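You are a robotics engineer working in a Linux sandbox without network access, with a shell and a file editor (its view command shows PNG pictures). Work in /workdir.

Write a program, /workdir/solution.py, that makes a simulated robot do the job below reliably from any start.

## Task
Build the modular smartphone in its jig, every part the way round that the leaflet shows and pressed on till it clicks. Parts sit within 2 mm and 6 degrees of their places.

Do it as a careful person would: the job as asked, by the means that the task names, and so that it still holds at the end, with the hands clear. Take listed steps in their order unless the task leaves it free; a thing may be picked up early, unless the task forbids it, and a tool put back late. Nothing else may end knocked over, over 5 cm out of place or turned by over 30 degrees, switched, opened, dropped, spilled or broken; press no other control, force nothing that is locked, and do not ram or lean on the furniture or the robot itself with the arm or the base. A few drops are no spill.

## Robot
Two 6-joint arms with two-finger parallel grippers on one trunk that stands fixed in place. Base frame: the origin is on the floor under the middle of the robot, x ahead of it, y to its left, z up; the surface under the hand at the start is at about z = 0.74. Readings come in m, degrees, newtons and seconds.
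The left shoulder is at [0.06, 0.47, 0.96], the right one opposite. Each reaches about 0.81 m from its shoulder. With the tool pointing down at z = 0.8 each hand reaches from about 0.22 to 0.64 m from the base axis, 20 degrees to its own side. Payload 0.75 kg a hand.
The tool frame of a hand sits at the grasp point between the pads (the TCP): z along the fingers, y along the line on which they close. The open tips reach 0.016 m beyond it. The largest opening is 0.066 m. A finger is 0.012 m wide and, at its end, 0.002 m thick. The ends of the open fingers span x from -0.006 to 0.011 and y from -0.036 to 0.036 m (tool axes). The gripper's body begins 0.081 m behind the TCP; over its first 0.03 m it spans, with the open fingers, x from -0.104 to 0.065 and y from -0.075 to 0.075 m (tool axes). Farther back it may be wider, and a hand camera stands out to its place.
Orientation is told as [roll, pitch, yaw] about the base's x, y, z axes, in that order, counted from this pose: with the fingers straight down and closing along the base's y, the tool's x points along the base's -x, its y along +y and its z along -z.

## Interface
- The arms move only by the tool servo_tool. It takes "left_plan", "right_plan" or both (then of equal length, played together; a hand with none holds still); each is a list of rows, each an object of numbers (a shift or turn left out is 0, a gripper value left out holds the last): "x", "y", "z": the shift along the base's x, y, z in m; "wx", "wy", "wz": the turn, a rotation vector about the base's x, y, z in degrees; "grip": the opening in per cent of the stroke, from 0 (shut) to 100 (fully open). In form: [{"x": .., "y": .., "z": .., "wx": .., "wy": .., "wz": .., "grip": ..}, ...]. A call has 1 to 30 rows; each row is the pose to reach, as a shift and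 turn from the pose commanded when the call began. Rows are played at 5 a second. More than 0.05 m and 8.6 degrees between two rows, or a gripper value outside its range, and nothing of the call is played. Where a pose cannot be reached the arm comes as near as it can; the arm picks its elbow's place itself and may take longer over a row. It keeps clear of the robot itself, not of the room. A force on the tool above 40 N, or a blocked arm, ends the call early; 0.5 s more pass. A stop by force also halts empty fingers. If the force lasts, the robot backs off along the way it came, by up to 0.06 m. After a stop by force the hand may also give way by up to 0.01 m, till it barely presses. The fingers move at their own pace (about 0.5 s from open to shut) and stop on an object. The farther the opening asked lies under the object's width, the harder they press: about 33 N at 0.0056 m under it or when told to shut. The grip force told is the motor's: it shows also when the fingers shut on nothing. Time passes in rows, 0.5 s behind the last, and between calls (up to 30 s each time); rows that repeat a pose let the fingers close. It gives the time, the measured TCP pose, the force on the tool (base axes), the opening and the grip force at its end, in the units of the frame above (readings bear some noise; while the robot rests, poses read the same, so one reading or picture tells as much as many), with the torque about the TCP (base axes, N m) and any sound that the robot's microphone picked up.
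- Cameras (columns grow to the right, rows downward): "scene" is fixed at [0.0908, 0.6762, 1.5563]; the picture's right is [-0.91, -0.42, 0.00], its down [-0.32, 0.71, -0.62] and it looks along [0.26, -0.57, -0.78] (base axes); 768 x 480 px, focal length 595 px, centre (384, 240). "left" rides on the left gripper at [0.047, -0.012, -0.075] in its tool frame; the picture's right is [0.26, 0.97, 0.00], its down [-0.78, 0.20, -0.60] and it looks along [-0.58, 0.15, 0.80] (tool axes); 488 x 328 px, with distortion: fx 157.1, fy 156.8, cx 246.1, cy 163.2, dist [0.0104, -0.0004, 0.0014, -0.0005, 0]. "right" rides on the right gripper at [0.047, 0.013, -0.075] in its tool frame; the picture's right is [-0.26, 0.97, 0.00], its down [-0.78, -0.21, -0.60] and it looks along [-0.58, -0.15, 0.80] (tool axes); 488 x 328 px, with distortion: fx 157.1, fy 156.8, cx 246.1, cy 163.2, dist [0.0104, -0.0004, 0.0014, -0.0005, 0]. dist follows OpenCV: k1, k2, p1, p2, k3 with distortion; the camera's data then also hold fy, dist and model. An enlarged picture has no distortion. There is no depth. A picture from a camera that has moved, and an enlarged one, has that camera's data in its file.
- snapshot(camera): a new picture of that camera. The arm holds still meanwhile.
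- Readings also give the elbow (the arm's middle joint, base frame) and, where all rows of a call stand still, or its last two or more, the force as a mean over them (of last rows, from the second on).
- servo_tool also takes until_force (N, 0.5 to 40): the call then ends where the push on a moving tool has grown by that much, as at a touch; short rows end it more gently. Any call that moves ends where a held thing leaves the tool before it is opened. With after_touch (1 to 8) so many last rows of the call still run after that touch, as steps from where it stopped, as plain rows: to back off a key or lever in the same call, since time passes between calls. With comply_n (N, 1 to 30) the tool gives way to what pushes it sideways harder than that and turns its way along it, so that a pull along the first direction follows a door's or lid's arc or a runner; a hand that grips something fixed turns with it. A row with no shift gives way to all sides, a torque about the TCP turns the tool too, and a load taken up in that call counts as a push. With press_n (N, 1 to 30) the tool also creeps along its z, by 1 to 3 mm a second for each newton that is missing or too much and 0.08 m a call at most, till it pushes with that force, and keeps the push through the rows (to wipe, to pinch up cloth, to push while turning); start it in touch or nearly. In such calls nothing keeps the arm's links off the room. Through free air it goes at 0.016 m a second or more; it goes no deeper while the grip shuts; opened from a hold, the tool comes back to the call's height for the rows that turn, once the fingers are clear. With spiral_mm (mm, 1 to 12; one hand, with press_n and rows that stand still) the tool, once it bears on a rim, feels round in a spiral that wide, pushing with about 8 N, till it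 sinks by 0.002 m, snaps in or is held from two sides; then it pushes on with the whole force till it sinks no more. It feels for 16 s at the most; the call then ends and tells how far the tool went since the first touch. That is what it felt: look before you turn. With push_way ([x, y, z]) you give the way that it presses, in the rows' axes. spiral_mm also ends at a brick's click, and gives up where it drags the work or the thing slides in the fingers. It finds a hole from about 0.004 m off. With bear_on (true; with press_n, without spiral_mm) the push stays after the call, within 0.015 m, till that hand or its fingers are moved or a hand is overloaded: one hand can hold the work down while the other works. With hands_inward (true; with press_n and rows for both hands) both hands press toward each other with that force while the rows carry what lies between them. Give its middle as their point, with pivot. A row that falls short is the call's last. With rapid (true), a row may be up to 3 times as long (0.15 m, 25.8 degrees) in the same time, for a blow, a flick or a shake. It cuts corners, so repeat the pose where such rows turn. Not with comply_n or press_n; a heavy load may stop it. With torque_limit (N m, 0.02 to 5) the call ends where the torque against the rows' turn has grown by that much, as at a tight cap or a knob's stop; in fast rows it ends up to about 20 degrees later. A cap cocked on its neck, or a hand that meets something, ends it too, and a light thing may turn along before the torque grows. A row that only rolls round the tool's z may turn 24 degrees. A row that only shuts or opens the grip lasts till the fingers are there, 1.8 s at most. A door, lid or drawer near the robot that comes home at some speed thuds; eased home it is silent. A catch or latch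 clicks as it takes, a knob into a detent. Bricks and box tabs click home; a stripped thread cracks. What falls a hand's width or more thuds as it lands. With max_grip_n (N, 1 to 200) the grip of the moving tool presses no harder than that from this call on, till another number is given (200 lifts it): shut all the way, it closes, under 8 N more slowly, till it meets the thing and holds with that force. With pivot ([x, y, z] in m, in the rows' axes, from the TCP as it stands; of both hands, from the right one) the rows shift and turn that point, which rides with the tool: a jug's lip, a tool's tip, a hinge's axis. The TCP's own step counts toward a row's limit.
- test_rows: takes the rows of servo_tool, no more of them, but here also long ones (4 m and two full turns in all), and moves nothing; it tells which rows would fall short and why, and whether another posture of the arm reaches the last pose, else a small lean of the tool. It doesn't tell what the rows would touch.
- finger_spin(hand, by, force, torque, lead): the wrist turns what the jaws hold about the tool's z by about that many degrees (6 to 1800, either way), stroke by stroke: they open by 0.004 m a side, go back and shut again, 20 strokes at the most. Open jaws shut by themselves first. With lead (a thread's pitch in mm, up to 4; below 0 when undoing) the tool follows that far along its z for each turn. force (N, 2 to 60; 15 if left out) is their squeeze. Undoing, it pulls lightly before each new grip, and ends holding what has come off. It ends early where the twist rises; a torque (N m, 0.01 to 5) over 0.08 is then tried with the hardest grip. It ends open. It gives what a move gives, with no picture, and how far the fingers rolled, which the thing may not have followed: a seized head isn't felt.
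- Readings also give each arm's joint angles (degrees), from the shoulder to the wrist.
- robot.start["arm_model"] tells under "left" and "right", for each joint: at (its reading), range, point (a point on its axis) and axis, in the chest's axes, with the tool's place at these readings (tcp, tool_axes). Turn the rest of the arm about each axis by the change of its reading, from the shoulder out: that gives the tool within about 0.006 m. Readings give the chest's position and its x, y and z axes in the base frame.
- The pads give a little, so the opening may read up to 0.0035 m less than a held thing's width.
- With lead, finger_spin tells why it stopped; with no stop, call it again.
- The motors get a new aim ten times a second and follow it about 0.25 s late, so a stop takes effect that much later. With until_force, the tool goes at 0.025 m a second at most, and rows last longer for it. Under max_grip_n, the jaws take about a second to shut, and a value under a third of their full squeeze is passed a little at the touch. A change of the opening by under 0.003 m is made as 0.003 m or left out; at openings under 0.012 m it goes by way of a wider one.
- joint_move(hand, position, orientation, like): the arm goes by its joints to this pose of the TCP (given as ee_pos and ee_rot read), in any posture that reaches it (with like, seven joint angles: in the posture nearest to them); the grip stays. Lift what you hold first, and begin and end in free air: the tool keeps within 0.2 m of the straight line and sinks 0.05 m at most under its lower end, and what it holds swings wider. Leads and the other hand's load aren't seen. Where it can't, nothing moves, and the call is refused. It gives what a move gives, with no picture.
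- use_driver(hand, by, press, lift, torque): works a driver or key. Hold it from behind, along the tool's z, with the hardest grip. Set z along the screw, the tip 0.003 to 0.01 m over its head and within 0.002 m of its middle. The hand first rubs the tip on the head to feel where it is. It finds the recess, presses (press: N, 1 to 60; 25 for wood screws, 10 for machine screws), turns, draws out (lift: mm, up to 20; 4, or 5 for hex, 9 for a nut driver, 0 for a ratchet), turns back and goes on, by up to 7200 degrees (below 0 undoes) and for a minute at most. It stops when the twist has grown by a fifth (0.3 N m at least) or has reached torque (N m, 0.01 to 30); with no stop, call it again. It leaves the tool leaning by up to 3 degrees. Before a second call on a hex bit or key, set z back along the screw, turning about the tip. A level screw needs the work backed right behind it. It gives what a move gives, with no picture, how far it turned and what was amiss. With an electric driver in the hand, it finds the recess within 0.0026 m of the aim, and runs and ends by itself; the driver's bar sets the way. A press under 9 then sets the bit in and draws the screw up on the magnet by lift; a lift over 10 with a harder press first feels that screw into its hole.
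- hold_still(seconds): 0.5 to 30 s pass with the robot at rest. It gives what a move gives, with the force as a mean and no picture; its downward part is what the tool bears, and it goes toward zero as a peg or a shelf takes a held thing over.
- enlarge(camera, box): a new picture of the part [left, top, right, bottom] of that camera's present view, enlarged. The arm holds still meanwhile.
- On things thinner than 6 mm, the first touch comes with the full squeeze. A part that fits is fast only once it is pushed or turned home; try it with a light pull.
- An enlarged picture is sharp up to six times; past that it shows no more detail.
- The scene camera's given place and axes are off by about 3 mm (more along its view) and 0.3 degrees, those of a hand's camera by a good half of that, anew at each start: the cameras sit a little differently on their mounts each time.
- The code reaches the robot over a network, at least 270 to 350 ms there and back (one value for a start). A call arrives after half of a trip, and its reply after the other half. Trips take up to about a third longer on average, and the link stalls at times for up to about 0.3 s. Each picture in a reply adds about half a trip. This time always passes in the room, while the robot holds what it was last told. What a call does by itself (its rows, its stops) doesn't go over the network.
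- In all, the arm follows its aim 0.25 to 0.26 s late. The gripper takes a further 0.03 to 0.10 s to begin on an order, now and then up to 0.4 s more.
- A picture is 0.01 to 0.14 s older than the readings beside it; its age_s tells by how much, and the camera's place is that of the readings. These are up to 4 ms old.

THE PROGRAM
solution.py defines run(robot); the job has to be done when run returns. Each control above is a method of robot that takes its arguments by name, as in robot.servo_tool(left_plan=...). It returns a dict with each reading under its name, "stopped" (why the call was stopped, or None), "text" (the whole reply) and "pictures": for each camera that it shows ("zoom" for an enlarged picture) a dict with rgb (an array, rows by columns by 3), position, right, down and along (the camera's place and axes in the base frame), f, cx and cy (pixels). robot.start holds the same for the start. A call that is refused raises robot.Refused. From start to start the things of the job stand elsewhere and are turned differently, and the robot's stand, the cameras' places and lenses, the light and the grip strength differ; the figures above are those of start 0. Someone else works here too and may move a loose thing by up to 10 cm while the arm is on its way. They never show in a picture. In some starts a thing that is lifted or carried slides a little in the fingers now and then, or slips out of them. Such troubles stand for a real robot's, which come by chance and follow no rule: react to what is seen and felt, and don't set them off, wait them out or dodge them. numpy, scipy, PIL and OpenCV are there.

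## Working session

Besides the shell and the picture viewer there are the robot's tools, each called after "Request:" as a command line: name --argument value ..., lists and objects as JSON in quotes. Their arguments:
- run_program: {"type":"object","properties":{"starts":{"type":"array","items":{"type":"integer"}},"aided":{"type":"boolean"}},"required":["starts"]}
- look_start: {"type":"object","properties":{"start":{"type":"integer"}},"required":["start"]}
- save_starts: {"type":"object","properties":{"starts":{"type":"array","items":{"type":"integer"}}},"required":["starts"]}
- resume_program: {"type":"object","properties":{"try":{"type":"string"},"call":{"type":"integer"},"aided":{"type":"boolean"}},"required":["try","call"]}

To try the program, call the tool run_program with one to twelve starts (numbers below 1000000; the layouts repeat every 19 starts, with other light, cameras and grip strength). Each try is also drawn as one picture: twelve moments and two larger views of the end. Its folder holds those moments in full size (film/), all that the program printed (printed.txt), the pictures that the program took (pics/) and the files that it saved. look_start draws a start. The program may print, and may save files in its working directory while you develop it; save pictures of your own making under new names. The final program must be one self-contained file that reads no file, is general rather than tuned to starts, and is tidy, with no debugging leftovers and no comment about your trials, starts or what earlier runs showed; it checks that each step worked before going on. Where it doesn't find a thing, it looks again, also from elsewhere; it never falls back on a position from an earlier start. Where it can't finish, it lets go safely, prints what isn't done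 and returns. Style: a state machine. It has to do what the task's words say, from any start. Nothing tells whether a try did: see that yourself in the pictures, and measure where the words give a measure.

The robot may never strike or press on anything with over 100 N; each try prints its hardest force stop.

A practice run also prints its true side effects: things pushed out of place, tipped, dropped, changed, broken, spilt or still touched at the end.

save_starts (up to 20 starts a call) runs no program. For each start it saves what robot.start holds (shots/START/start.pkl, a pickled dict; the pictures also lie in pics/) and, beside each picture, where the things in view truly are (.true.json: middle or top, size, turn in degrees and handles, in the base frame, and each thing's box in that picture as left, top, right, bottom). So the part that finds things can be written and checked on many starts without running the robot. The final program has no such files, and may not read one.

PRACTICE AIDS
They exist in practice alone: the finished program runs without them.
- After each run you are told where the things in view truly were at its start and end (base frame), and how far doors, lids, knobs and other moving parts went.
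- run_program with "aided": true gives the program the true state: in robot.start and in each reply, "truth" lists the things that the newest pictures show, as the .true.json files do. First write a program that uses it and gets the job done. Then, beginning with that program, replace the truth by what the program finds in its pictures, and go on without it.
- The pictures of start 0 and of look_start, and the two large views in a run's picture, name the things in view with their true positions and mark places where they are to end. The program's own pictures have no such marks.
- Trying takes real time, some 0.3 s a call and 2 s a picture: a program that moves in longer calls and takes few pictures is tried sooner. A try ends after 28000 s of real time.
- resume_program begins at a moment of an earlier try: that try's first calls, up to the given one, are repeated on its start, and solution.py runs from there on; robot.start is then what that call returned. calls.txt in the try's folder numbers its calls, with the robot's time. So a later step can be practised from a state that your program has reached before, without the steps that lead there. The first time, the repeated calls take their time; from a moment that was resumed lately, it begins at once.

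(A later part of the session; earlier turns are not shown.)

```bash
cd /workdir; cat dev/p0_head.py dev/p1_models.tpl
```

```text
"""Builds the modular smartphone in its jig.

The things of the job are described as small solid models. Their edges are
fitted to the pictures, which tells where a hand truly is, where a part lies and
how it sits in the fingers. A state machine takes the parts in the leaflet's
order: find, pick, set into the pocket, press till it clicks, check.

Lengths are in mm, poses are 4 x 4 matrices in the base frame.
"""
import copy
import itertools

import cv2
import numpy as np
from scipy.spatial import ConvexHull
from scipy.spatial.transform import Rotation

UP = np.array([0.0, 0.0, 1.0])
FINGERS_DOWN = np.diag([-1.0, 1.0, -1.0])


# ---------------------------------------------------------------- geometry

def pose(at=(0, 0, 0), turn=None):
    matrix = np.eye(4)
    matrix[:3, 3] = at
    if turn is not None:
        matrix[:3, :3] = turn
    return matrix


def about(axis, degrees):
    """The turn about the x, y or z axis, or about several in a row."""
    return Rotation.from_euler(axis, degrees, degrees=True).as_matrix()


def flat(x, y, z, yaw=0.0):
    return pose((x, y, z), about("z", yaw))


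def inverse(matrix):
    return pose(-matrix[:3, :3].T @ matrix[:3, 3], matrix[:3, :3].T)


def apply(matrix, points):
    return np.asarray(points, float) @ matrix[:3, :3].T + matrix[:3, 3]


def to_vector(matrix):
    """A pose as its shift and its rotation vector in degrees."""
    return np.r_[matrix[:3, 3], Rotation.from_matrix(matrix[:3, :3]).as_rotvec(degrees=True)]


def from_vector(vector):
    return pose(vector[:3], Rotation.from_rotvec(vector[3:], degrees=True).as_matrix())


def difference(first, second):
    """How far one pose is from another, along and about the base's axes."""
    return to_vector(pose((first - second)[:3, 3], first[:3, :3] @ second[:3, :3].T))


def raised(matrix, height):
    return pose(height * UP) @ matrix


def yaw_of(matrix):
    return np.degrees(np.arctan2(matrix[1, 0], matrix[0, 0]))


def tilt_of(matrix):
    return np.degrees(np.arccos(np.clip(matrix[2, 2], -1, 1)))


def wrap(degrees, period=360.0):
    return (degrees + period / 2) % period - period / 2


def unit(vectors):
    return vectors / (np.linalg.norm(vectors, axis=-1, keepdims=True) + 1e-12)


# ------------------------------------------------------------------ models

BLACK, SLATE, GREY, WHITE = (28, 28, 32), (70, 74, 84), (120, 122, 128), (200, 200, 205)
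STEEL, GOLD, NAVY, PINK = (165, 165, 168), (200, 155, 50), (25, 35, 85), (175, 130, 145)
CREAM, BOARD, BENCH, ORANGE = (190, 186, 170), (165, 163, 156), (100, 130, 155), (200, 95, 40)


class Solid:
    """A convex solid between two rings of corners. A shiny one may look light or dark;
    of a vague one only the bulk is known, so it hides things but its edges aren't used."""

    def __init__(self, low, high, colour, shiny=False, vague=False):
        self.corners = np.vstack([low, high]).astype(float)
        self.colour, self.shiny, self.vague = np.array(colour, float), shiny, vague
        self.planes = np.unique(ConvexHull(self.corners).equations.round(5), axis=0)
        n = len(low)
        edges = [(n + i, n + (i + 1) % n) for i in range(n)]
        if np.linalg.norm(self.corners[0] - self.corners[n]) > 0.35:
            edges += [(i, (i + 1) % n) for i in range(n)]
            edges += [(i, n + i) for i in range(n) if n == 4]
        self.edges = np.array(edges)


def ring(x, y, length, width, z, radius=0.0):
    """The corners of a rectangle, rounded by radius."""
    arc = np.radians(np.linspace(0, 90, 4 if radius < 3 else 8) if radius else [45])
    points = [(x + sx * (length / 2 - radius) + radius * np.cos(a + k * np.pi / 2),
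               y + sy * (width / 2 - radius) + radius * np.sin(a + k * np.pi / 2), z)
              for k, (sx, sy) in enumerate([(1, 1), (-1, 1), (-1, -1), (1, -1)]) for a in arc]
    return np.array(points)


def block(x, y, length, width, bottom, top, colour, radius=0.0, **looks):
    return Solid(ring(x, y, length, width, bottom, radius), ring(x, y, length, width, top, radius), colour, **looks)


def disc(x, y, diameter, bottom, top, colour, **looks):
    angles = np.linspace(0, 2 * np.pi, 32 if diameter > 8 else 16, endpoint=False)
    rim = np.c_[x + diameter / 2 * np.cos(angles), y + diameter / 2 * np.sin(angles), np.zeros(len(angles))]
    return Solid(rim + bottom * UP, rim + top * UP, colour, **looks)


def fence(x, y, length, width, bottom, top, colour, play=<play=0.26>, wall=<wall=1.23>, crest=<crest=0.3>, **looks):
    """The four bevelled walls of a pocket for a part of that length and width."""
    def corners(out, z):
        return ring(x, y, length + 2 * out, width + 2 * out, z)
    foot = corners(play, bottom), corners(play + wall, bottom)
    head = corners(play + wall - crest, top), corners(play + wall, top)
    return [Solid(*[[inner[i], inner[i - 1], outer[i - 1], outer[i]] for inner, outer in (foot, head)], colour, **looks)
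            for i in range(4)]


def camera_module(size, height, colour, lens, glass, top):
    return [block(0, 0, size, size, 0, height, colour, shiny=colour == STEEL),
            disc(0, 0, lens, height, top, BLACK), disc(0, 0, glass, top, top + 0.05, NAVY)]


def plug_socket(x, y, z):
    return fence(x, y, <sockx=6>, <socky=7>, z, z + <sockh=1.5>, BLACK) + [block(x, y, 3, 5, z, z + <sockpad=0.2>, GOLD)]


def contact(x, length, z, width=3.0):
    return block(x, 0, width, length, z, z + 0.1, GOLD)


# Each part has its origin in the middle of its underside, and the phone's axes: x along the
# phone away from its cameras, y across it toward the rear cameras.
SHAPES = {
    "battery": [block(0, 0, 56, 60, 0, <bath=5.61>, (42, 42, 48)),
                block(<bandx=-24.56>, 0, <bandl=6.88>, <bandw=58.97>, <bath>, <bath> + 0.1, (190, 160, 40)),
                block(<barx=-3.84>, <bary=-19.37>, <barl=24.3>, <barw=9.27>, <bath>, <bath> + 0.1, WHITE)],
    "logic board": [block(0, 0, 24, 40, 0, <logh=3>, (35, 85, 58)),
                    block(<chipx=0>, <chipy=-7>, <chipl=12>, <chipl>, <logh>, <logh> + <chiph=0.2>, BLACK),
                    *fence(<shx=0>, <shy=-7>, 18, 22, <logh>, <logh> + <shfh=1.6>, STEEL, shiny=True),
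                    *plug_socket(<lsx=4>, <lsy=13.8>, <logh>)],
    "silver camera": camera_module(15, <silh=5.26>, STEEL, <sill=12.64>, <silg=7.32>, <silt=6.03>),
    "gold camera": camera_module(12, <golh=4.85>, (185, 145, 45), <goll=10>, <golg=5.96>, <golt=5.75>),
    "earpiece": [block(0, 0, 8, 16, 0, <earh=4.33>, SLATE), block(0, 0, <earl=5.56>, <earw=12.59>, <earh>, <earh> + 0.1, (135, 142, 155))],
    "red camera": camera_module(9, <redh=4.26>, (160, 35, 30), <redl=7.5>, <redg=4.39>, <redt=5.39>),
    "chip shield": [block(0, 0, 18, 22, 0, <shih=3.66>, STEEL, shiny=True),
                    *[disc(x, y, <shid=1.5>, <shih>, <shih> + 0.05, BLACK) for x in (-<shix=5>, <shix>) for y in (-<shiy=7>, 0, <shiy>)]],
    "vibration module": [block(0, 0, 11, 11, 0, <vibh=4.01>, (170, 95, 45)), disc(0, 0, <vibd=7.3>, <vibh>, <vibh> + 0.1, STEEL)],
    "headphone module": [block(0, 0, 14, 8, 0, <heah=5>, (110, 55, 150)), contact(<heax=-4.99>, <heal=6.13>, <heah>)],
    "socket board": [block(0, 0, 14, 28, 0, <soch=3>, (45, 75, 150)),
                     block(<usbx=3.55>, <usby=-6.97>, <usbl=6.71>, <usbw=7.98>, <soch>, <usbh=5.34>, STEEL, 1.0, shiny=True),
                     *plug_socket(<ssx=-3.5>, <ssy=3.8>, <soch>)],
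    "card reader": [block(0, 0, 18, 20, 0, <carh=4.07>, WHITE), contact(<carx=-6.77>, <carl=15.01>, <carh>),
                    block(<cplx=2>, 0, <cpll=12.6>, <cplw=15>, <carh>, <carh> + 0.1, STEEL, shiny=True)],
    "speaker": [block(0, 0, 18, 28, 0, <speh=4.62>, BLACK), contact(<spex=-6.51>, <spel=14.23>, <speh>),
                block(<grix=2.17>, 0, <gril=11.15>, <griw=22.21>, <speh>, <speh> + 0.1, (135, 142, 155))],
    "flex strip": [block(0, 0, <flexl=100>, <flexw=7.1>, <flexz=2.29>, <flexz> + 0.3, (175, 105, 35)),
                   block(0, 0, <stil=22>, <flexw>, <flexz>, <stih=5.18>, SLATE),
                   *[block(x, 0, <plul=6>, <pluw=7>, 0, <flexz>, BLACK) for x in (-<plux=50.5>, <plux>)],
                   *[block(x, 0, <plul>, <pluw>, <flexz>, <pluh=2.78>, STEEL, shiny=True) for x in (-<plux>, <plux>)]],
    "back shell": [block(0, 0, 152, 72, 0, <sheh=11.15>, ORANGE, <sher=6.91>),
                   disc(<knox=6>, 0, <knod=34>, <knob=15.2>, <knot=21.01>, BLACK), disc(<knox>, 0, 24, <sheh>, <knob>, BLACK, vague=True),
                   disc(-62, 22, <hol1=11.61>, <sheh>, <sheh> + 0.05, (55, 55, 55)), disc(-42, 22, <hol2=8.56>, <sheh>, <sheh> + 0.05, (55, 55, 55))],
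    "lens bezel": [block(0, 0, 40, 20, 0, <bezh=3.73>, BLACK, <bezr=1.02>),
                   *[disc(x, 0, d, <bezh>, <bezh> + 0.2, WHITE) for x, d in ((-10, <bez1=15.11>), (10, <bez2=10.1>))],
                   *[disc(x, 0, d, <bezh>, <bezh> + 0.3, NAVY) for x, d in ((-10, <bez3=12.32>), (10, <bez4=7.39>))]],
}
SIZES = {name: solids[0].corners.max(0) * (2, 2, 1) for name, solids in SHAPES.items()}

# The middles of the pockets in the frame, whose origin is the middle of its floor.
POCKETS = {
    "battery": (0, 0), "logic board": (<p1x=-45>, <p1y=-10>), "silver camera": (<p2x=-62>, <p2y=22>), "gold camera": (<p3x=-42>, <p3y=22>),
    "earpiece": (<p4x=-66.5>, <p4y=-1>), "red camera": (<p5x=-66>, <p5y=-23>), "vibration module": (<p6x=63>, <p6y=-24>),
    "headphone module": (<p7x=62.5>, <p7y=24>), "socket board": (<p8x=63.5>, <p8y=0>), "card reader": (<p9x=42>, <p9y=20.5>), "speaker": (<pax=42>, <pay=-17>),
}
FLOOR_HEIGHT = <floorh=17>


def jig_shape():
    plate, rim = <jigz=-4.55>, <rimz=-0.43>
    solids = [block(0, 0, <jigl=195.71>, <jigw=111.81>, -FLOOR_HEIGHT, plate, CREAM, <jigr=5.99>),
              block(0, 0, <nestl=154.07>, <nestw=74.09>, plate, plate + 0.1, (85, 82, 72)),
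              *fence(0, 0, <nestl>, <nestw>, plate, rim, CREAM, 0, <rimw=5.32>, <rimw>),
              block(0, 0, 152, 72, plate, <frz=-0.1>, BLACK, <frr=7.32>), block(0, 0, <flol=148.08>, <flow=68.19>, -0.3, 0, GREY, <flor=5.1>)]
    for side in (-1, 1):
        solids += [block(0, side * <lipy=33.6>, <lipl=134>, <lipt=1.2>, 0, <liph=3>, SLATE, vague=True),
                   block(side * <lipx=73.6>, 0, <lipt>, <lipw=54>, 0, <liph>, SLATE, vague=True)]
        solids += [disc(side * 90, y, 8, plate, plate + <scrh=1>, STEEL, vague=True) for y in (-48, 48)]
    for name, (x, y) in POCKETS.items():
        length, width, _ = SIZES[name]
        solids += fence(x, y, length, width, 0, <wallh=2.14>, BLACK)
        if name in ("silver camera", "gold camera", "earpiece", "red camera", "vibration module"):
            solids.append(block(x, y, <padw=3.09>, <padw>, 0, 0.1, GOLD))
        else:
            solids.append(block(x - length / 2 + <padin=2.5>, y, <padw>, <padf=0.6> * width, 0, 0.1, GOLD))
    return solids


# Where the parts are laid out on the posts of the two boards.
BOARDS = {
    "left board": {"logic board": (60, 65), "socket board": (65, -70), "gold camera": (0, 0), "earpiece": (60, -5),
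                   "card reader": (-60, 0), "vibration module": (0, 70), "chip shield": (-60, 70), "lens bezel": (-35, -70)},
    "right board": {"silver camera": (-60, -15), "red camera": (0, -15), "speaker": (55, 65),
                    "headphone module": (60, -10), "flex strip": (0, -78)},
}
BOARD_TOP, POST_TOP = <boardh=4.24>, 12.0


def board_shape(name):
    solids = [block(0, 0, 200, 230, 0, BOARD_TOP, BOARD, <boardr=8>)]
    for part, (x, y) in BOARDS[name].items():
        length, width, _ = SIZES[part]
        posts = [(x - 50, y, 8, 16), (x + 50, y, 8, 16)] if part == "flex strip" else [(x, y, length - 4, width - 4)]
        solids += [block(*post, BOARD_TOP, POST_TOP, PINK, vague=True) for post in posts]
    if name == "right board":
        solids.append(block(<pinkx=-45>, <pinky=65>, <pinkl=50>, <pinkw=54>, BOARD_TOP, POST_TOP, PINK))
    return solids


SHAPES["jig"] = jig_shape()
SHAPES.update({name: board_shape(name) for name in BOARDS})

# The fingertips' straight ends, in the tool's axes.
TIP_X, TIP_Z, TIP_WIDTH = <tipx=2.5>, 16.0, <tipw=10.14>


def finger_shape(side):
    """A finger whose inner face ends in the plane y = 0, and that stands out to one side."""
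    back, front = TIP_X - TIP_WIDTH / 2, TIP_X + TIP_WIDTH / 2
    end = [(back, <fi0=-0.06>, <fz0=15.89>), (front, <fi0>, TIP_Z), (<fx0=7.36>, <fo0=1.79>, <fz1=16>), (back, <fo0>, <fz0>)]
    middle = [(<fb1=-12.46>, <fi1=2.66>, -12), (<ff1=12.79>, <fi2=1.58>, -12), (<ff2=12.9>, <fo1=14.1>, -12), (<fb1>, <fo1>, -12)]
    root = [(x, y, z) for z, xs, ys in ((-60, (-26, 22), (5, 36)), (-12, (-10, 11), (3, 13))) for x in xs for y in ys]
    mirror = np.array([1, side, 1])
    return [Solid(mirror * middle, mirror * end, BLACK), Solid(mirror * root[:4], mirror * root[4:], BLACK, vague=True)]


FINGERS = {side: finger_shape(side) for side in (-1, 1)}


class Body:
    def __init__(self, name, at, solids=None):
        self.name, self.pose, self.solids = name, at, solids or SHAPES[name]

    def moved(self, at):
        return Body(self.name, at, self.solids)


def fingers(tool, opening):
    return [Body("finger", tool @ pose((0, side * opening / 2, 0)), FINGERS[side]) for side in (-1, 1)]
```

```bash
cd /workdir; cat dev/p2_vision.py
```

```text
# ------------------------------------------------------------------ vision

class Picture:
    """A picture without distortion, and the pose of the camera that took it."""

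    def __init__(self, data):
        self.rgb = data["rgb"].astype(np.float32)
        self.size = np.array(self.rgb.shape[1::-1])
        self.f, self.centre = data["f"], np.array([data["cx"], data["cy"]]) - 0.5
        axes = Rotation.from_matrix(np.array([data["right"], data["down"], data["along"]]).T)
        self.pose = pose(1000 * np.array(data["position"]), axes.as_matrix())

    def moved(self, at):
        other = copy.copy(self)
        other.pose = at
        return other

    def project(self, points):
        """The pixels of points, and their depths."""
        local = apply(inverse(self.pose), points)
        return self.centre + self.f * local[..., :2] / np.maximum(local[..., 2:], 1.0), local[..., 2]

    def rays(self, pixels):
        return np.c_[(pixels - self.centre) / self.f, np.ones(len(pixels))] @ self.pose[:3, :3].T

    def shows(self, points, margin=3):
        pixels, depth = self.project(points)
        return (depth > 15) & np.all((pixels > margin) & (pixels < self.size - 1 - margin), axis=-1)

    def colours(self, pixels):
        pixels = pixels.astype(np.float32)
        return cv2.remap(self.rgb, pixels[..., 0], pixels[..., 1], cv2.INTER_CUBIC, borderMode=cv2.BORDER_REPLICATE)


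def enlarge(robot, camera, view, points):
    """An enlarged picture of the part of a camera's view that holds these points."""
    pixels = np.clip(view.project(points)[0], 0, view.size)
    low, high = pixels.min(0), pixels.max(0)
    size = view.size * np.clip(np.max((high - low) / view.size), 1 / 6, 0.99)
    corner = np.clip((low + high - size) / 2, 0.1, view.size - size - 0.1)
    reply = robot.enlarge(camera=camera, box=np.r_[corner, corner + size].tolist())
    return Picture(reply["pictures"]["zoom"]).moved(view.pose)


class Cast:
    """What the models say a camera sees at some pixels."""

    def __init__(self, picture, pixels, bodies):
        count = len(pixels)
        self.depth, self.body = np.full(count, np.inf), np.full(count, -1)
        self.colour = np.tile(np.array(BENCH, float), (count, 1))
        self.shiny, self.vague = np.zeros(count, bool), np.zeros(count, bool)
        rays, (us, vs) = picture.rays(pixels), pixels.T.copy()
        for number, body in enumerate(bodies):
            to_camera = inverse(picture.pose) @ body.pose
            eye, local_rays = inverse(to_camera)[:3, 3], rays @ body.pose[:3, :3]
            for solid in body.solids:
                corners = apply(to_camera, solid.corners)
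                if corners[:, 2].max() < 1:
                    continue
                outline = picture.centre + picture.f * corners[:, :2] / np.maximum(corners[:, 2:], 0.01)
                low, high = outline.min(0), outline.max(0)
                near = np.flatnonzero((us >= low[0]) & (us <= high[0]) & (vs >= low[1]) & (vs <= high[1]))
                if len(near):
                    self.meet(solid, number, body.pose[2, :3], eye, local_rays[near], near)

    def meet(self, solid, number, up, eye, rays, near):
        slope = solid.planes[:, :3] @ rays.T + 1e-12
        reach = -(solid.planes[:, :3] @ eye + solid.planes[:, 3])[:, None] / slope
        entries = np.where(slope < 0, reach, -np.inf)
        enter, leave = entries.max(0), np.where(slope > 0, reach, np.inf).min(0)
        hit = (enter < leave) & (enter > 0) & (enter < self.depth[near])
        light = 0.7 + 0.3 * np.maximum(solid.planes[:, :3] @ up, 0)
        index = near[hit]
        self.depth[index], self.body[index] = enter[hit], number
        self.colour[index] = solid.colour * light[entries[:, hit].argmax(0), None]
        self.shiny[index], self.vague[index] = solid.shiny, solid.vague


class Edges:
    """Points on the visible edges of some bodies, with the change of colour across each."""

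    def __init__(self, picture, bodies, others, spacing=4.0):
        starts, ends, owner = [], [], []
        for number, body in enumerate(bodies):
            for solid in body.solids:
                if not solid.vague:
                    corners = apply(body.pose, solid.corners)
                    starts.append(corners[solid.edges[:, 0]])
                    ends.append(corners[solid.edges[:, 1]])
                    owner.append(np.full(len(solid.edges), number))
        starts, ends, owner = np.vstack(starts), np.vstack(ends), np.concatenate(owner)
        depth = np.maximum(picture.project((starts + ends) / 2)[1], 80)
        lengths = np.linalg.norm(ends - starts, axis=1) * picture.f / depth / spacing
        counts = (lengths + np.arange(len(lengths)) * 0.618 % 1).astype(int)
        edge = np.repeat(np.arange(len(counts)), counts)
        share = (np.arange(len(edge)) - (np.cumsum(counts) - counts)[edge] + 0.5) / counts[edge]
        points = starts[edge] + share[:, None] * (ends - starts)[edge]
        inside = picture.shows(points)
        edge, share, points = edge[inside], share[inside], points[inside]
        pixels, depth = picture.project(points)
        along = unit(picture.project(points + 0.1 * unit((ends - starts)[edge]))[0] - pixels)
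        normals = along[:, ::-1] * (1, -1)
        seen = Cast(picture, np.vstack([pixels + step * normals for step in (0, -1.2, 1.2)]), bodies + others)
        colour, body = seen.colour.reshape(3, -1, 3), seen.body.reshape(3, -1)
        contrast = colour[2] - colour[1]
        keep = ((seen.depth[:len(points)] > depth - 0.08) & ~seen.vague.reshape(3, -1).any(0)
                & (np.linalg.norm(contrast, axis=1) > 0.36 * (colour[1:].mean((0, 2)) + 40))
                & np.any(body[1:] == owner[edge], axis=0))
        shiny = seen.shiny.reshape(3, -1)[1:]
        self.either_way = (shiny.any(0) & (np.where(shiny[..., None], 999, colour[1:]).min((0, 2)) > 65))[keep]
        self.points, self.normals, self.contrast = points[keep], normals[keep], unit(contrast[keep])
        self.owner, self.edge, self.share = owner[edge][keep], edge[keep], share[keep]
        self.blur = np.maximum(0.25 * picture.f / depth[keep], 1.0)

    def find(self, picture, points, reach):
        """How far along its normal the picture shows each point's edge, and how clearly (0 to 1)."""
        steps = np.arange(-np.ceil(reach) - 2, np.ceil(reach) + 2.1)
        lines = picture.project(points)[0][:, None] + steps[:, None] * self.normals[:, None]
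        along = self.normals[:, None, ::-1] * (1, -1)
        profile = sum(picture.colours(lines + k * along) for k in (-1, 0, 1)) / 3
        change = (profile[:, 2:] - profile[:, :-2]) / (profile.mean((1, 2), keepdims=True) + 40)
        total = np.linalg.norm(change, axis=2)
        wanted = np.einsum("nsc,nc->ns", change, self.contrast)
        score = np.where(self.either_way[:, None], 0.7 * total, wanted - 0.4 * np.sqrt(np.maximum(total ** 2 - wanted ** 2, 0)))
        before, middle, after = score[:, :-2], score[:, 1:-1], score[:, 2:]
        clear = np.where((middle > before) & (middle >= after), np.clip((middle - 0.04) / 0.16, 0, 1), 0)
        best = np.argmax(clear * np.sqrt(np.abs(middle)) * np.exp(-(steps[2:-2] / reach) ** 2), axis=1)
        rows = np.arange(len(best))
        a, b, c = before[rows, best], middle[rows, best], after[rows, best]
        return steps[2:-2][best] + np.clip((c - a) / (2 * (2 * b - a - c) + 1e-9), -0.5, 0.5), clear[rows, best]

    def slopes(self, picture, points, frame):
        """The motion of each point along its normal, in pixels, per mm and degree that frame moves."""
        local = apply(inverse(picture.pose), points)
        gradient = np.c_[self.normals, -np.sum(self.normals * local[:, :2], axis=1) / local[:, 2]] * picture.f / local[:, 2:]
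        gradient = gradient @ picture.pose[:3, :3].T @ frame[:3, :3]
        return np.c_[gradient, np.radians(np.cross(apply(inverse(frame), points), gradient))]


class Fit:
    """Moves bodies as one till their edges lie on those of the pictures.

    views holds (picture, bodies, others); the others stay and only hide things. doubt is how far the
    bodies may be off along and about the axes of frame. The outcome is the motion in the base frame,
    the share of the edges that were found (score), their number and the doubt that remains.
    """

    def __init__(self, views, frame, doubt, reaches=(6, 3, 2)):
        self.motion, self.score, self.count, self.doubt = np.eye(4), 0.0, 0, np.array(doubt, float)
        self.found = {}
        frame, prior, step = from_vector(to_vector(frame)), np.diag(1 / self.doubt ** 2), np.zeros(6)
        for reach in reaches:
            start = self.motion
            edges = [Edges(picture, [b.moved(start @ b.pose) for b in bodies], others) for picture, bodies, others in views]
            seen = [(view, e) for view, e in zip(views, edges) if len(e.points)]
            if sum(len(e.points) for _, e in seen) < 10:
                self.score = 0.0
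                return
            for _ in range(3):
                offsets, clarity, slopes = [], [], []
                for (picture, _, _), e in seen:
                    points = apply(self.motion @ inverse(start), e.points)
                    offset, clear = e.find(picture, points, reach)
                    offsets.append(offset), clarity.append(clear), slopes.append(e.slopes(picture, points, self.motion @ frame))
                offsets, clarity, slopes = np.concatenate(offsets), np.concatenate(clarity), np.vstack(slopes)
                change = np.zeros(6)
                for width in (reach, 0.6 * reach, 0.4 * reach, 0.3 * reach):
                    weights = clarity / (1 + ((offsets - slopes @ change) / width) ** 2) ** 2
                    information = slopes.T @ (weights[:, None] * slopes) + prior
                    change = np.linalg.solve(information, slopes.T @ (weights * offsets) - prior @ step)
                step = step + change
                self.motion = frame @ from_vector(step) @ inverse(frame)
        good = clarity * (np.abs(offsets - slopes @ change) < np.concatenate([e.blur for _, e in seen]))
        self.score, self.count = good.mean(), len(good)
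        self.doubt = np.sqrt(np.diag(np.linalg.inv(information)))
        names = np.concatenate([np.array([b.name for b in view[1]])[e.owner] for view, e in seen])
        self.found = {name: good[names == name].mean() for name in set(names) if np.sum(names == name) >= 10}


def outlines(image, valid):
    """The colour gradients of a top view, levelled so that weak and strong edges count alike."""
    smooth = cv2.GaussianBlur(np.log(np.maximum(image, 0).astype(np.float32) + 30), (0, 0), 1.0)
    gradient = np.dstack([cv2.Sobel(smooth, cv2.CV_32F, *way, scale=0.125) for way in ((1, 0), (0, 1))])
    gradient /= np.sqrt(np.sum(gradient ** 2, axis=2, keepdims=True) + 0.06 ** 2)
    return gradient * cv2.erode(valid.astype(np.uint8), np.ones((5, 5)))[..., None]


def search(picture, bodies, hiding, middle, span, yaws, grain, count=1):
    """Slides and turns bodies about middle, over a top view of the picture with grain mm to the
    pixel. Returns the best (score, motion) pairs."""
    corners = np.vstack([apply(body.pose, solid.corners) for body in bodies for solid in body.solids])
    half = int(np.linalg.norm(corners[:, :2] - middle[:2], axis=1).max() / grain) + 5
    slide = int(span / grain)

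    def grid(cells):
        xs, ys = np.meshgrid(*[np.arange(-cells, cells + 1) * grain] * 2)
        return middle + np.dstack([xs, ys, 0 * xs])

    ground = grid(half + slide)
    pixels, valid = picture.project(ground)[0], picture.shows(ground, 1)
    if hiding:
        valid[valid] = Cast(picture, pixels[valid], hiding).body < 0
    fine = grain * picture.f / picture.project(middle)[1]
    soft = copy.copy(picture)
    soft.rgb = cv2.GaussianBlur(picture.rgb, (0, 0), max(0.3, 0.35 * fine))
    view = outlines(soft.colours(pixels), valid)
    patch = picture.project(grid(half))[0].reshape(-1, 2)
    shape, hits, model, drawn_at = (2 * half + 1,) * 2, [], None, None
    for yaw in yaws:
        turn = pose(middle) @ flat(0, 0, 0, yaw) @ pose(-middle)
        if model is None or abs(yaw - drawn_at) > 20:
            drawn = Cast(picture, patch, [body.moved(turn @ body.pose) for body in bodies])
            model, drawn_at = drawn.colour.reshape(*shape, 3).astype(np.float32), yaw
        turned = cv2.warpAffine(model, cv2.getRotationMatrix2D((half, half), drawn_at - yaw, 1), shape, borderValue=BENCH)
        template = outlines(turned, np.ones(shape, bool))
        match = sum(cv2.matchTemplate(view[..., k:k + 3], template[..., k:k + 3], cv2.TM_CCORR) for k in (0, 3))
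        match /= np.sum(template ** 2)
        for _ in range(count):
            _, score, _, (u, v) = cv2.minMaxLoc(match)
            hits.append((score, pose(((u - slide) * grain, (v - slide) * grain, 0)) @ turn))
            cv2.circle(match, (u, v), max(3, half // 2), -1, -1)
    return sorted(hits, key=lambda hit: -hit[0])[:count]
```

```bash
cd /workdir; cat dev/p3_arm.py; cat solution.py; cat dev/dbg.py; cat dev/build.py
```

```text
# -------------------------------------------------------------------- arms

UPPER_ARM, FOREARM, HAND = 305.9, 300.0, 199.7
STROKE = 66.0
# How far each joint's aim has to lead, in degrees, before the joint overcomes its friction.
STICKING = np.array([0.2, 0.8, 0.5, 0.05, 0.05, 0.35])
STIFFNESS = np.radians([43, 265, 227, 78, 37, 10])  # N m to the degree


class Arm:
    """One arm with its hand and camera.

    tip is the true pose of the middle between the fingertips' ends. It is reckoned from the readings,
    the joints' offsets that were learnt from pictures, and what the last picture left over.
    """

    def __init__(self, robot, side):
        self.robot, self.side = robot, side
        start = robot.start
        self.shoulder = 1000 * (start["chest position"] + np.array(start["arm_model"][side]["point"][1]) @ start["chest axes"])
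        self.offsets, self.shift, self.turn = np.zeros(6), np.eye(4), np.eye(4)
        self.displacement, self.doubt = np.zeros(3), np.diag([1.5, 1.5, 1.5, 3, 3, 3, 5, 5, 5]) ** 2
        self.sightings, self.lead, self.steps, self.held = 0, np.zeros(6), 0, None
        self.tip_in_tool = pose((TIP_X, 0, TIP_Z))
        self.read(start)
        self.first_view = Picture(start["pictures"][side])
        self.mount = inverse(self.forward(self.joints)) @ self.first_view.pose

    def forward(self, joints):
        """The tool's pose for these angles: waist, shoulder, elbow, roll, pitch and twist."""
        upper = about("ZY", joints[:2])
        fore = upper @ about("y", joints[2])
        hand = fore @ about("ZYZ", joints[3:])
        return pose(self.shoulder + UPPER_ARM * upper[:, 2] + FOREARM * fore[:, 2] + HAND * hand[:, 2], hand)

    def backward(self, tool):
        x, y, z = wrist = tool[:3, 3] - HAND * tool[:3, 2] - self.shoulder
        elbow = np.arccos(np.clip((wrist @ wrist - UPPER_ARM ** 2 - FOREARM ** 2) / (2 * UPPER_ARM * FOREARM), -1, 1))
        lift = np.arctan2(np.hypot(x, y), z) - np.arctan2(FOREARM * np.sin(elbow), UPPER_ARM + FOREARM * np.cos(elbow))
        hand = about("ZY", np.degrees([np.arctan2(y, x), lift + elbow])).T @ tool[:3, :3]
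        return np.degrees([np.arctan2(y, x), lift, elbow, np.arctan2(hand[1, 2], hand[0, 2]),
                           np.arccos(hand[2, 2]), np.arctan2(hand[2, 1], -hand[2, 0])])

    def true_tool(self, joints):
        return self.shift @ self.forward(joints + self.offsets) @ self.turn

    def joints_for(self, tip):
        return self.backward(inverse(self.shift) @ tip @ inverse(self.turn @ self.tip_in_tool)) - self.offsets

    @property
    def tip(self):
        return self.tip_at(self.joints)

    @property
    def view(self):
        return self.first_view.moved(self.true_tool(self.joints) @ self.mount)

    def bodies(self):
        """The fingers, and what they hold."""
        tool = self.true_tool(self.joints)
        return fingers(tool, self.opening) + ([self.held.moved(self.tip @ self.held.pose)] if self.held else [])

    def photo(self, points):
        return enlarge(self.robot, self.side, self.view, points)

    def learn(self, tool):
        """Takes in where a picture shows the tool to be."""
        def miss(errors):
            return to_vector(inverse(tool) @ pose(errors[6:]) @ self.forward(self.joints + errors[:6]))
        errors = before = np.r_[self.offsets, self.displacement]
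        for _ in range(3):
            slopes = np.transpose([miss(errors + step) - miss(errors - step) for step in 0.5 * np.eye(9)])
            gain = self.doubt @ slopes.T @ np.linalg.inv(slopes @ self.doubt @ slopes.T + np.diag([2, 2, 1, 0.3, 0.3, 0.5]) ** 2)
            errors = before - gain @ (miss(errors) + slopes @ (before - errors))
        self.doubt = self.doubt - gain @ slopes @ self.doubt + 0.001 * np.eye(9)
        self.offsets, self.displacement = errors[:6], errors[6:]
        model = self.forward(self.joints + self.offsets)
        self.shift, self.turn = pose((tool - model)[:3, 3]), pose(turn=model[:3, :3].T @ tool[:3, :3])
        self.sightings += 1

    def calibrate(self):
        """Finds the open fingertips in the camera's picture."""
        tool = self.true_tool(self.joints)
        picture = self.photo(apply(tool, [(x, y, TIP_Z) for x in (-12, 12) for y in (-42, 42)]))
        fit = Fit([(picture, self.bodies(), [])], self.tip, (3, 3, 3, 0.05, 0.05, 0.05), (20, 12, 6, 3, 2))
        if fit.score > 0.6:
            self.mount = inverse(fit.motion @ tool) @ picture.pose
        return fit.score > 0.6

    def read(self, reply):
        side = self.side
        turn = about("xyz", reply[side + "_ee_rot"]) @ np.diag([-1.0, 1.0, -1.0])
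        self.joints = self.backward(pose(1000 * np.array(reply[side + "_ee_pos"]), turn))
        self.force = np.array(reply.get(side + "_mean force", reply[side + "_wrist_force"]))
        self.opening = 1000 * reply[side + "_grip_width"]
        self.reply = reply

    def play(self, aims, opening=None, touching=False, **options):
        """Leads the joints' aim through these angles. Only a move that ends in free air tells where the aim truly lies."""
        before, aim = self.joints, self.forward(self.joints + self.lead)
        rows = []
        for joints in aims:
            tool = self.forward(joints)
            turn = Rotation.from_matrix(tool[:3, :3] @ aim[:3, :3].T).as_rotvec(degrees=True)
            row = dict(zip(("x", "y", "z", "wx", "wy", "wz"), np.r_[(tool - aim)[:3, 3] / 1000, turn].round(6).tolist()))
            if opening is not None:
                row["grip"] = float(np.clip(100 * opening / STROKE, 0, 100))
            rows.append(row)
        self.read(self.robot.servo_tool(**{self.side + "_plan": rows}, **options))
        lead, moved = aims[-1] - self.joints, self.joints - before
        expected = np.where(np.abs(moved) > (0.12, 0.15, 0.25, 0.3, 0.3, 0.4), np.sign(moved) * STICKING, np.clip(lead, -STICKING, STICKING))
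        self.steps = 0 if np.abs(moved).max() > 5 else self.steps + 1
        if self.reply["stopped"]:
            self.lead, self.steps = np.zeros(6), -1
        else:
            self.lead = lead + (0 if touching else max(1 / (self.steps + 1), 0.3)) * (expected - lead)

    def tip_at(self, joints):
        return self.true_tool(joints) @ self.tip_in_tool

    def levers(self, joints):
        """How the fingertips move along and about the base's axes for a degree of each joint."""
        return np.transpose([difference(self.tip_at(joints + step), self.tip_at(joints - step)) for step in 0.5 * np.eye(6)])

    def leaning(self, force):
        """How far the joints' aims have to lead for the fingertips to push with this force."""
        return np.degrees(force @ self.levers(self.joints)[:3]) / 1000 / STIFFNESS

    def aim_for(self, tip, slack=1.0):
        """The aim for a short move. Waist, elbow and twist stick, so they stay if they are nearly right,
        and the wrist makes up for it. A joint that has to move is led by what its friction takes."""
        joints = self.joints_for(tip)
        free = np.abs(joints - self.joints) >= slack * np.array([0.25, 0, 0.6, 0, 0, 0.5])
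        joints = np.where(free, joints, self.joints)
        weights = np.array([1, 1, 1, 0.05, 0.05, 0.3])
        change = np.linalg.lstsq(weights[:, None] * self.levers(joints)[:, free], weights * difference(tip, self.tip_at(joints)), rcond=None)[0]
        joints[free] += change
        return joints + STICKING * np.clip((joints - self.joints) / 0.08, -1, 1)

    def settle(self, tip, tolerance, slack=1.0, tries=12):
        """Short moves till the fingertips are within tolerance of that pose: sideways, upright and in degrees."""
        for _ in range(tries):
            miss = np.abs(self.miss(tip))
            if np.all(miss <= np.array(tolerance)[[0, 0, 1, 2, 2, 2]]):
                return True
            self.play([self.aim_for(tip, slack)] * 3)
        return False

    def land(self, tip, force):
        """Sinks from a little above till the fingertips, or what they hold, bear at that pose."""
        aim = self.aim_for(tip, slack=2.0)
        aim[1] += STICKING[1] - np.clip(aim[1] - self.joints[1], -STICKING[1], STICKING[1])
        poised = np.r_[aim[0], self.joints[1], aim[2:]]
        self.play([poised] + list(np.linspace(poised + np.eye(6)[1] * STICKING, aim + self.leaning(force), 5)) + [aim + self.leaning(force)] * 2, touching=True)

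    def miss(self, tip):
        return difference(self.tip, tip)

    def line(self, start, end):
        """Joint angles close together between these two, with the wrist on a straight line."""
        first, last = self.forward(start), self.forward(end)
        path = [start]
        for share in np.linspace(0, 1, 31)[1:]:
            blend = first + share * (last - first)
            axis = unit(blend[:3, 2])
            joints = self.backward(pose(blend[:3, 3] + HAND * (axis - blend[:3, 2]), np.c_[blend[:3, :2], axis]))
            path.append(np.r_[joints[:5], start[5] + share * (end[5] - start[5])])

    def travel(self, *tips, pace=30.0, **options):
        """Goes through these poses on straight lines, at pace mm to the row."""
        aims = [self.joints + self.lead]
        for tip in tips:
            path = self.line(aims[-1], self.joints_for(tip))
            tools = [self.forward(joints) for joints in path]
            steps = np.array([to_vector(inverse(a) @ b) for a, b in zip(tools, tools[1:])]).reshape(-1, 2, 3)
            rows = np.r_[0, np.cumsum((np.linalg.norm(steps, axis=2) / (pace, 7.0)).max(1))]
            marks = np.linspace(0, rows[-1], int(rows[-1]) + 2)[1:]
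            aims += list(np.transpose([np.interp(marks, rows, angles) for angles in path.T]))
        aims = aims[1:] + aims[-1:]
        for first in range(0, len(aims), 30):
            self.play(aims[first:first + 30], **options)
import sys; sys.path.insert(0,'/workdir/dev')
import dbg, sol, pickle
from sol import *
def run(robot): dbg.harness(robot,sol,body,True)
DOWN=FINGERS_DOWN
def around(p,r): return p+r*np.array(list(itertools.product((-1,1),(-1,1),(0,))))
def body(robot):
    T=pickle.load(open('/workdir/tmp/layouts.pkl','rb'))[3]
    W={n:Body(n,p) for n,p in T.items()}
    L,R=Arm(robot,'left'),Arm(robot,'right'); a=L
    R.travel(pose((300,-420,1000),DOWN))
    def say(tag,tip=None):
        r=a.reply; print(robot.n,tag,'t %.1f'%r['time'],'' if tip is None else a.miss(tip),'F',a.force,'open %.1f'%a.opening,r['stopped'] or '',[l for l in r['text'].split('\n') if not l.startswith(('left','right_','chest','time'))],file=dbg.LOG)
    def register(names,span=90,coarse=False):
        pic=a.photo(around(a.tip[:3,3]*(1,1,0)+(0,0,750),span)); B=[W[n] for n in names]; hide=a.bodies()
        M=np.eye(4)
        if coarse:
            sc,M=search(pic,B,hide,B[0].pose[:3,3],40,range(-10,11,4),1.5)[0]
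        fit=Fit([(pic,[b.moved(M@b.pose) for b in B],hide)],M@B[0].pose if coarse else a.tip,(10,10,10,4,4,4) if coarse else (3,3,2,.1,.1,.2),(16,10,6,4,2) if coarse else (8,4,2))
        if fit.score>.4: a.learn(inverse(fit.motion@M)@a.true_tool(a.joints))
    def settle(tip,tol):
        n=robot.n; a.settle(tip,tol); say('settled in %d'%(robot.n-n),tip)
    up=raised
    jig=W['jig'].pose
    a.travel(pose(jig[:3,3]+80*UP,DOWN)); print(a.calibrate()); register(['jig'],130,True)
    a.travel(pose(jig[:3,3]+(30,0,40),about('z',90)@DOWN)); register(['jig'],110,True)
    seated=[]
    for name,ax,h in (('logic board',0,.6),('gold camera',90,1.5),('earpiece',90,1.5),('chip shield',0,1),('vibration module',0,1.2),('socket board',0,.6),('card reader',90,1.2)):
        print('=====',name,file=dbg.LOG)
        part=W[name]; width=SIZES[name][1 if ax==90 else 0]
        grip=pose((0,0,h),about('z',ax+90)@DOWN)
        tip=part.pose@grip
        a.travel(up(a.tip,40),up(tip,50),up(tip,20),opening=width+14)
        left=['left board']+[n for n in BOARDS['left board'] if n not in seated]
        register(left,110,not seated)
        settle(up(tip,9),(2,2,1.5))
        pic=a.photo(around(part.pose[:3,3],max(SIZES[name][:2])*.6+4))
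        fit=Fit([(pic,[part],a.bodies())],part.pose,(2,2,.3,.01,.01,3),(16,8,4,2)); part.pose=fit.motion@part.pose
        tip=part.pose@grip
        settle(tip,(1,.8,1))
        a.play([a.joints]*3,opening=width-6,touching=True); say('closed',tip)
        a.held=Body(name,inverse(a.tip)@part.pose); print('held',to_vector(a.held.pose@grip),file=dbg.LOG)
        a.travel(up(tip,10),up(tip,30)); say('lifted')
        def held():
            B=a.bodies(); pic=a.photo(around(B[2].pose[:3,3],max(SIZES[name][:2])*.6+4))
            fit=Fit([(pic,B[2:],B[:2])],B[2].pose,(2,2,.3,1,1,3),(16,8,4,2)); a.held.pose=inverse(a.tip)@fit.motion@B[2].pose
            print('held',to_vector(a.held.pose@grip),file=dbg.LOG)
        held()
        seat=jig@pose((*POCKETS[name],0)) if name in POCKETS else jig@pose((-45,-17,3))
        goal=lambda: seat@inverse(a.held.pose)
        a.travel(up(goal(),50),up(goal(),15)); register(['jig']+seated,80)
        settle(up(goal(),6),(1.5,1.5,.8)); register(['jig']+seated,45)
        for i in range(8):
            a.land(up(goal(),2),-2*UP); say('landed',goal())
            if np.abs(a.miss(goal())[:2]).max()<.8: break
            a.play([a.aim_for(up(goal(),5))]*3); say('up',goal())
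        register(['jig']+seated,45); held(); say('now',goal())
        a.play([a.joints]*3,opening=width+3,touching=True); say('opened',goal())
        a.held=None; a.travel(up(a.tip,15)); 
        def seen():
            pic=a.photo(around(seat[:3,3],max(SIZES[name][:2])*.6+20))
            fit=Fit([(pic,[W['jig']]+[W[n] for n in seated],a.bodies()+[Body(name,seat)])],a.tip,(1,1,1,.1,.1,.2),(8,4,2)); a.learn(inverse(fit.motion)@a.true_tool(a.joints))
            fit=Fit([(pic.moved(a.view.pose),[Body(name,seat)],a.bodies()+[W['jig']])],seat,(.5,.5,2,4,4,2),(12,8,4,2))
        seen()
        top=seat@pose((0,0,SIZES[name][2]+1.5),about('z',ax+90)@DOWN)
        a.play([a.joints]*3,opening=0); settle(up(top,4),(1.5,1.5,1.5))
        for i in range(8):
            a.land(top,-2*UP); say('landed',top)
            if np.abs(a.miss(top)[:2]).max()<1.2: break
            a.play([a.aim_for(up(top,3))]*3)
        base=a.joints+a.lead; lean=a.leaning(-UP)
        for n in range(3,40,3):
            a.play([base+n*lean]*3,touching=True); say('press %d'%n,top)
            if a.force[2]>28: break
        a.play([base]*2,touching=True); say('eased',top)
        a.travel(up(top,16)); a.play([a.joints]*3,opening=40); say('clear'); seen()
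        part.pose=seat; seated.append(name)
"""development harness: logs calls and fits"""
import sys; sys.path.insert(0,'/workdir/dev')
import numpy as np, pickle, os, time, cv2, traceback
np.set_printoptions(precision=2,suppress=True,linewidth=200)
from PIL import Image
class Logged:
    def __init__(s,robot): s._r=robot; s.start=robot.start; s.Refused=robot.Refused; s.log=[]; s.n=0
    def __getattr__(s,name):
        f=getattr(s._r,name)
        def call(**k):
            s.n+=1; r=f(**k)
            s.log.append((s.n,name,k,{a:b for a,b in r.items() if a not in('pictures',)}))
            return r
        return call
FITS=[]
def patch(sol,robot):
    init=sol.Fit.__init__
    def new(self,views,frame,doubt,*a,**k):
        init(self,views,frame,doubt,*a,**k)
        lite=[]
        for p,b,o in views:
            q=p.moved(p.pose); q.rgb=p.rgb.astype(np.uint8)
            lite.append((q,[(x.name,x.pose,x.solids is sol.FINGERS[1]) for x in b],[(x.name,x.pose,x.solids is sol.FINGERS[1]) for x in o]))
        FITS.append(dict(n=robot.n,views=lite,frame=frame,doubt=doubt,a=a,k=k,motion=self.motion,score=self.score,count=self.count,found=self.found))
        d=sol.to_vector(sol.inverse(frame)@self.motion@frame)
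        print('   fit#%d @%d'%(len(FITS)-1,robot.n),[x.name for x in views[0][1]][:2],'score %.2f n %d'%(self.score,self.count),d,'sd',self.doubt[:3],file=LOG)
    sol.Fit.__init__=new
LOG=sys.stdout
def harness(robot,sol,body,quiet=False):
    global LOG
    if quiet: LOG=open('log.txt','w')
    r=Logged(robot); patch(sol,r)
    try: body(r)
    finally:
        LOG.flush()
        pickle.dump((robot.start,r.log),open('log.pkl','wb')); pickle.dump(FITS,open('fits.pkl','wb'))
import re,os,sys
D='/workdir/dev/'
def params(): return {m[1]:float(m[2]) for m in re.finditer(r'<(\w+)=(-?[\d.]+)>',open(D+'p1_models.tpl').read())}
def models(P=None,exact=False):
    P=P or params()
    return re.sub(r'<([a-z]\w+)(=-?[\d.]+)?>',lambda m:repr(float(P[m[1]])) if exact else '%g'%P[m[1]],open(D+'p1_models.tpl').read())
def setp(**kw):
    s=open(D+'p1_models.tpl').read()
    for k,v in kw.items():
        s,n=re.subn(r'<%s=-?[\d.]+>'%k,'<%s=%g>'%(k,v),s); assert n==1,k
    open(D+'p1_models.tpl','w').write(s)
def build():
    s=open(D+'p0_head.py').read()+models()
    for f in('p2_vision.py','p3_arm.py','p4_task.py'):
        if os.path.exists(D+f): s+=open(D+f).read()
    open(D+'sol.py','w').write(s.rstrip()+'\n'); return s
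if __name__=='__main__': build()
```

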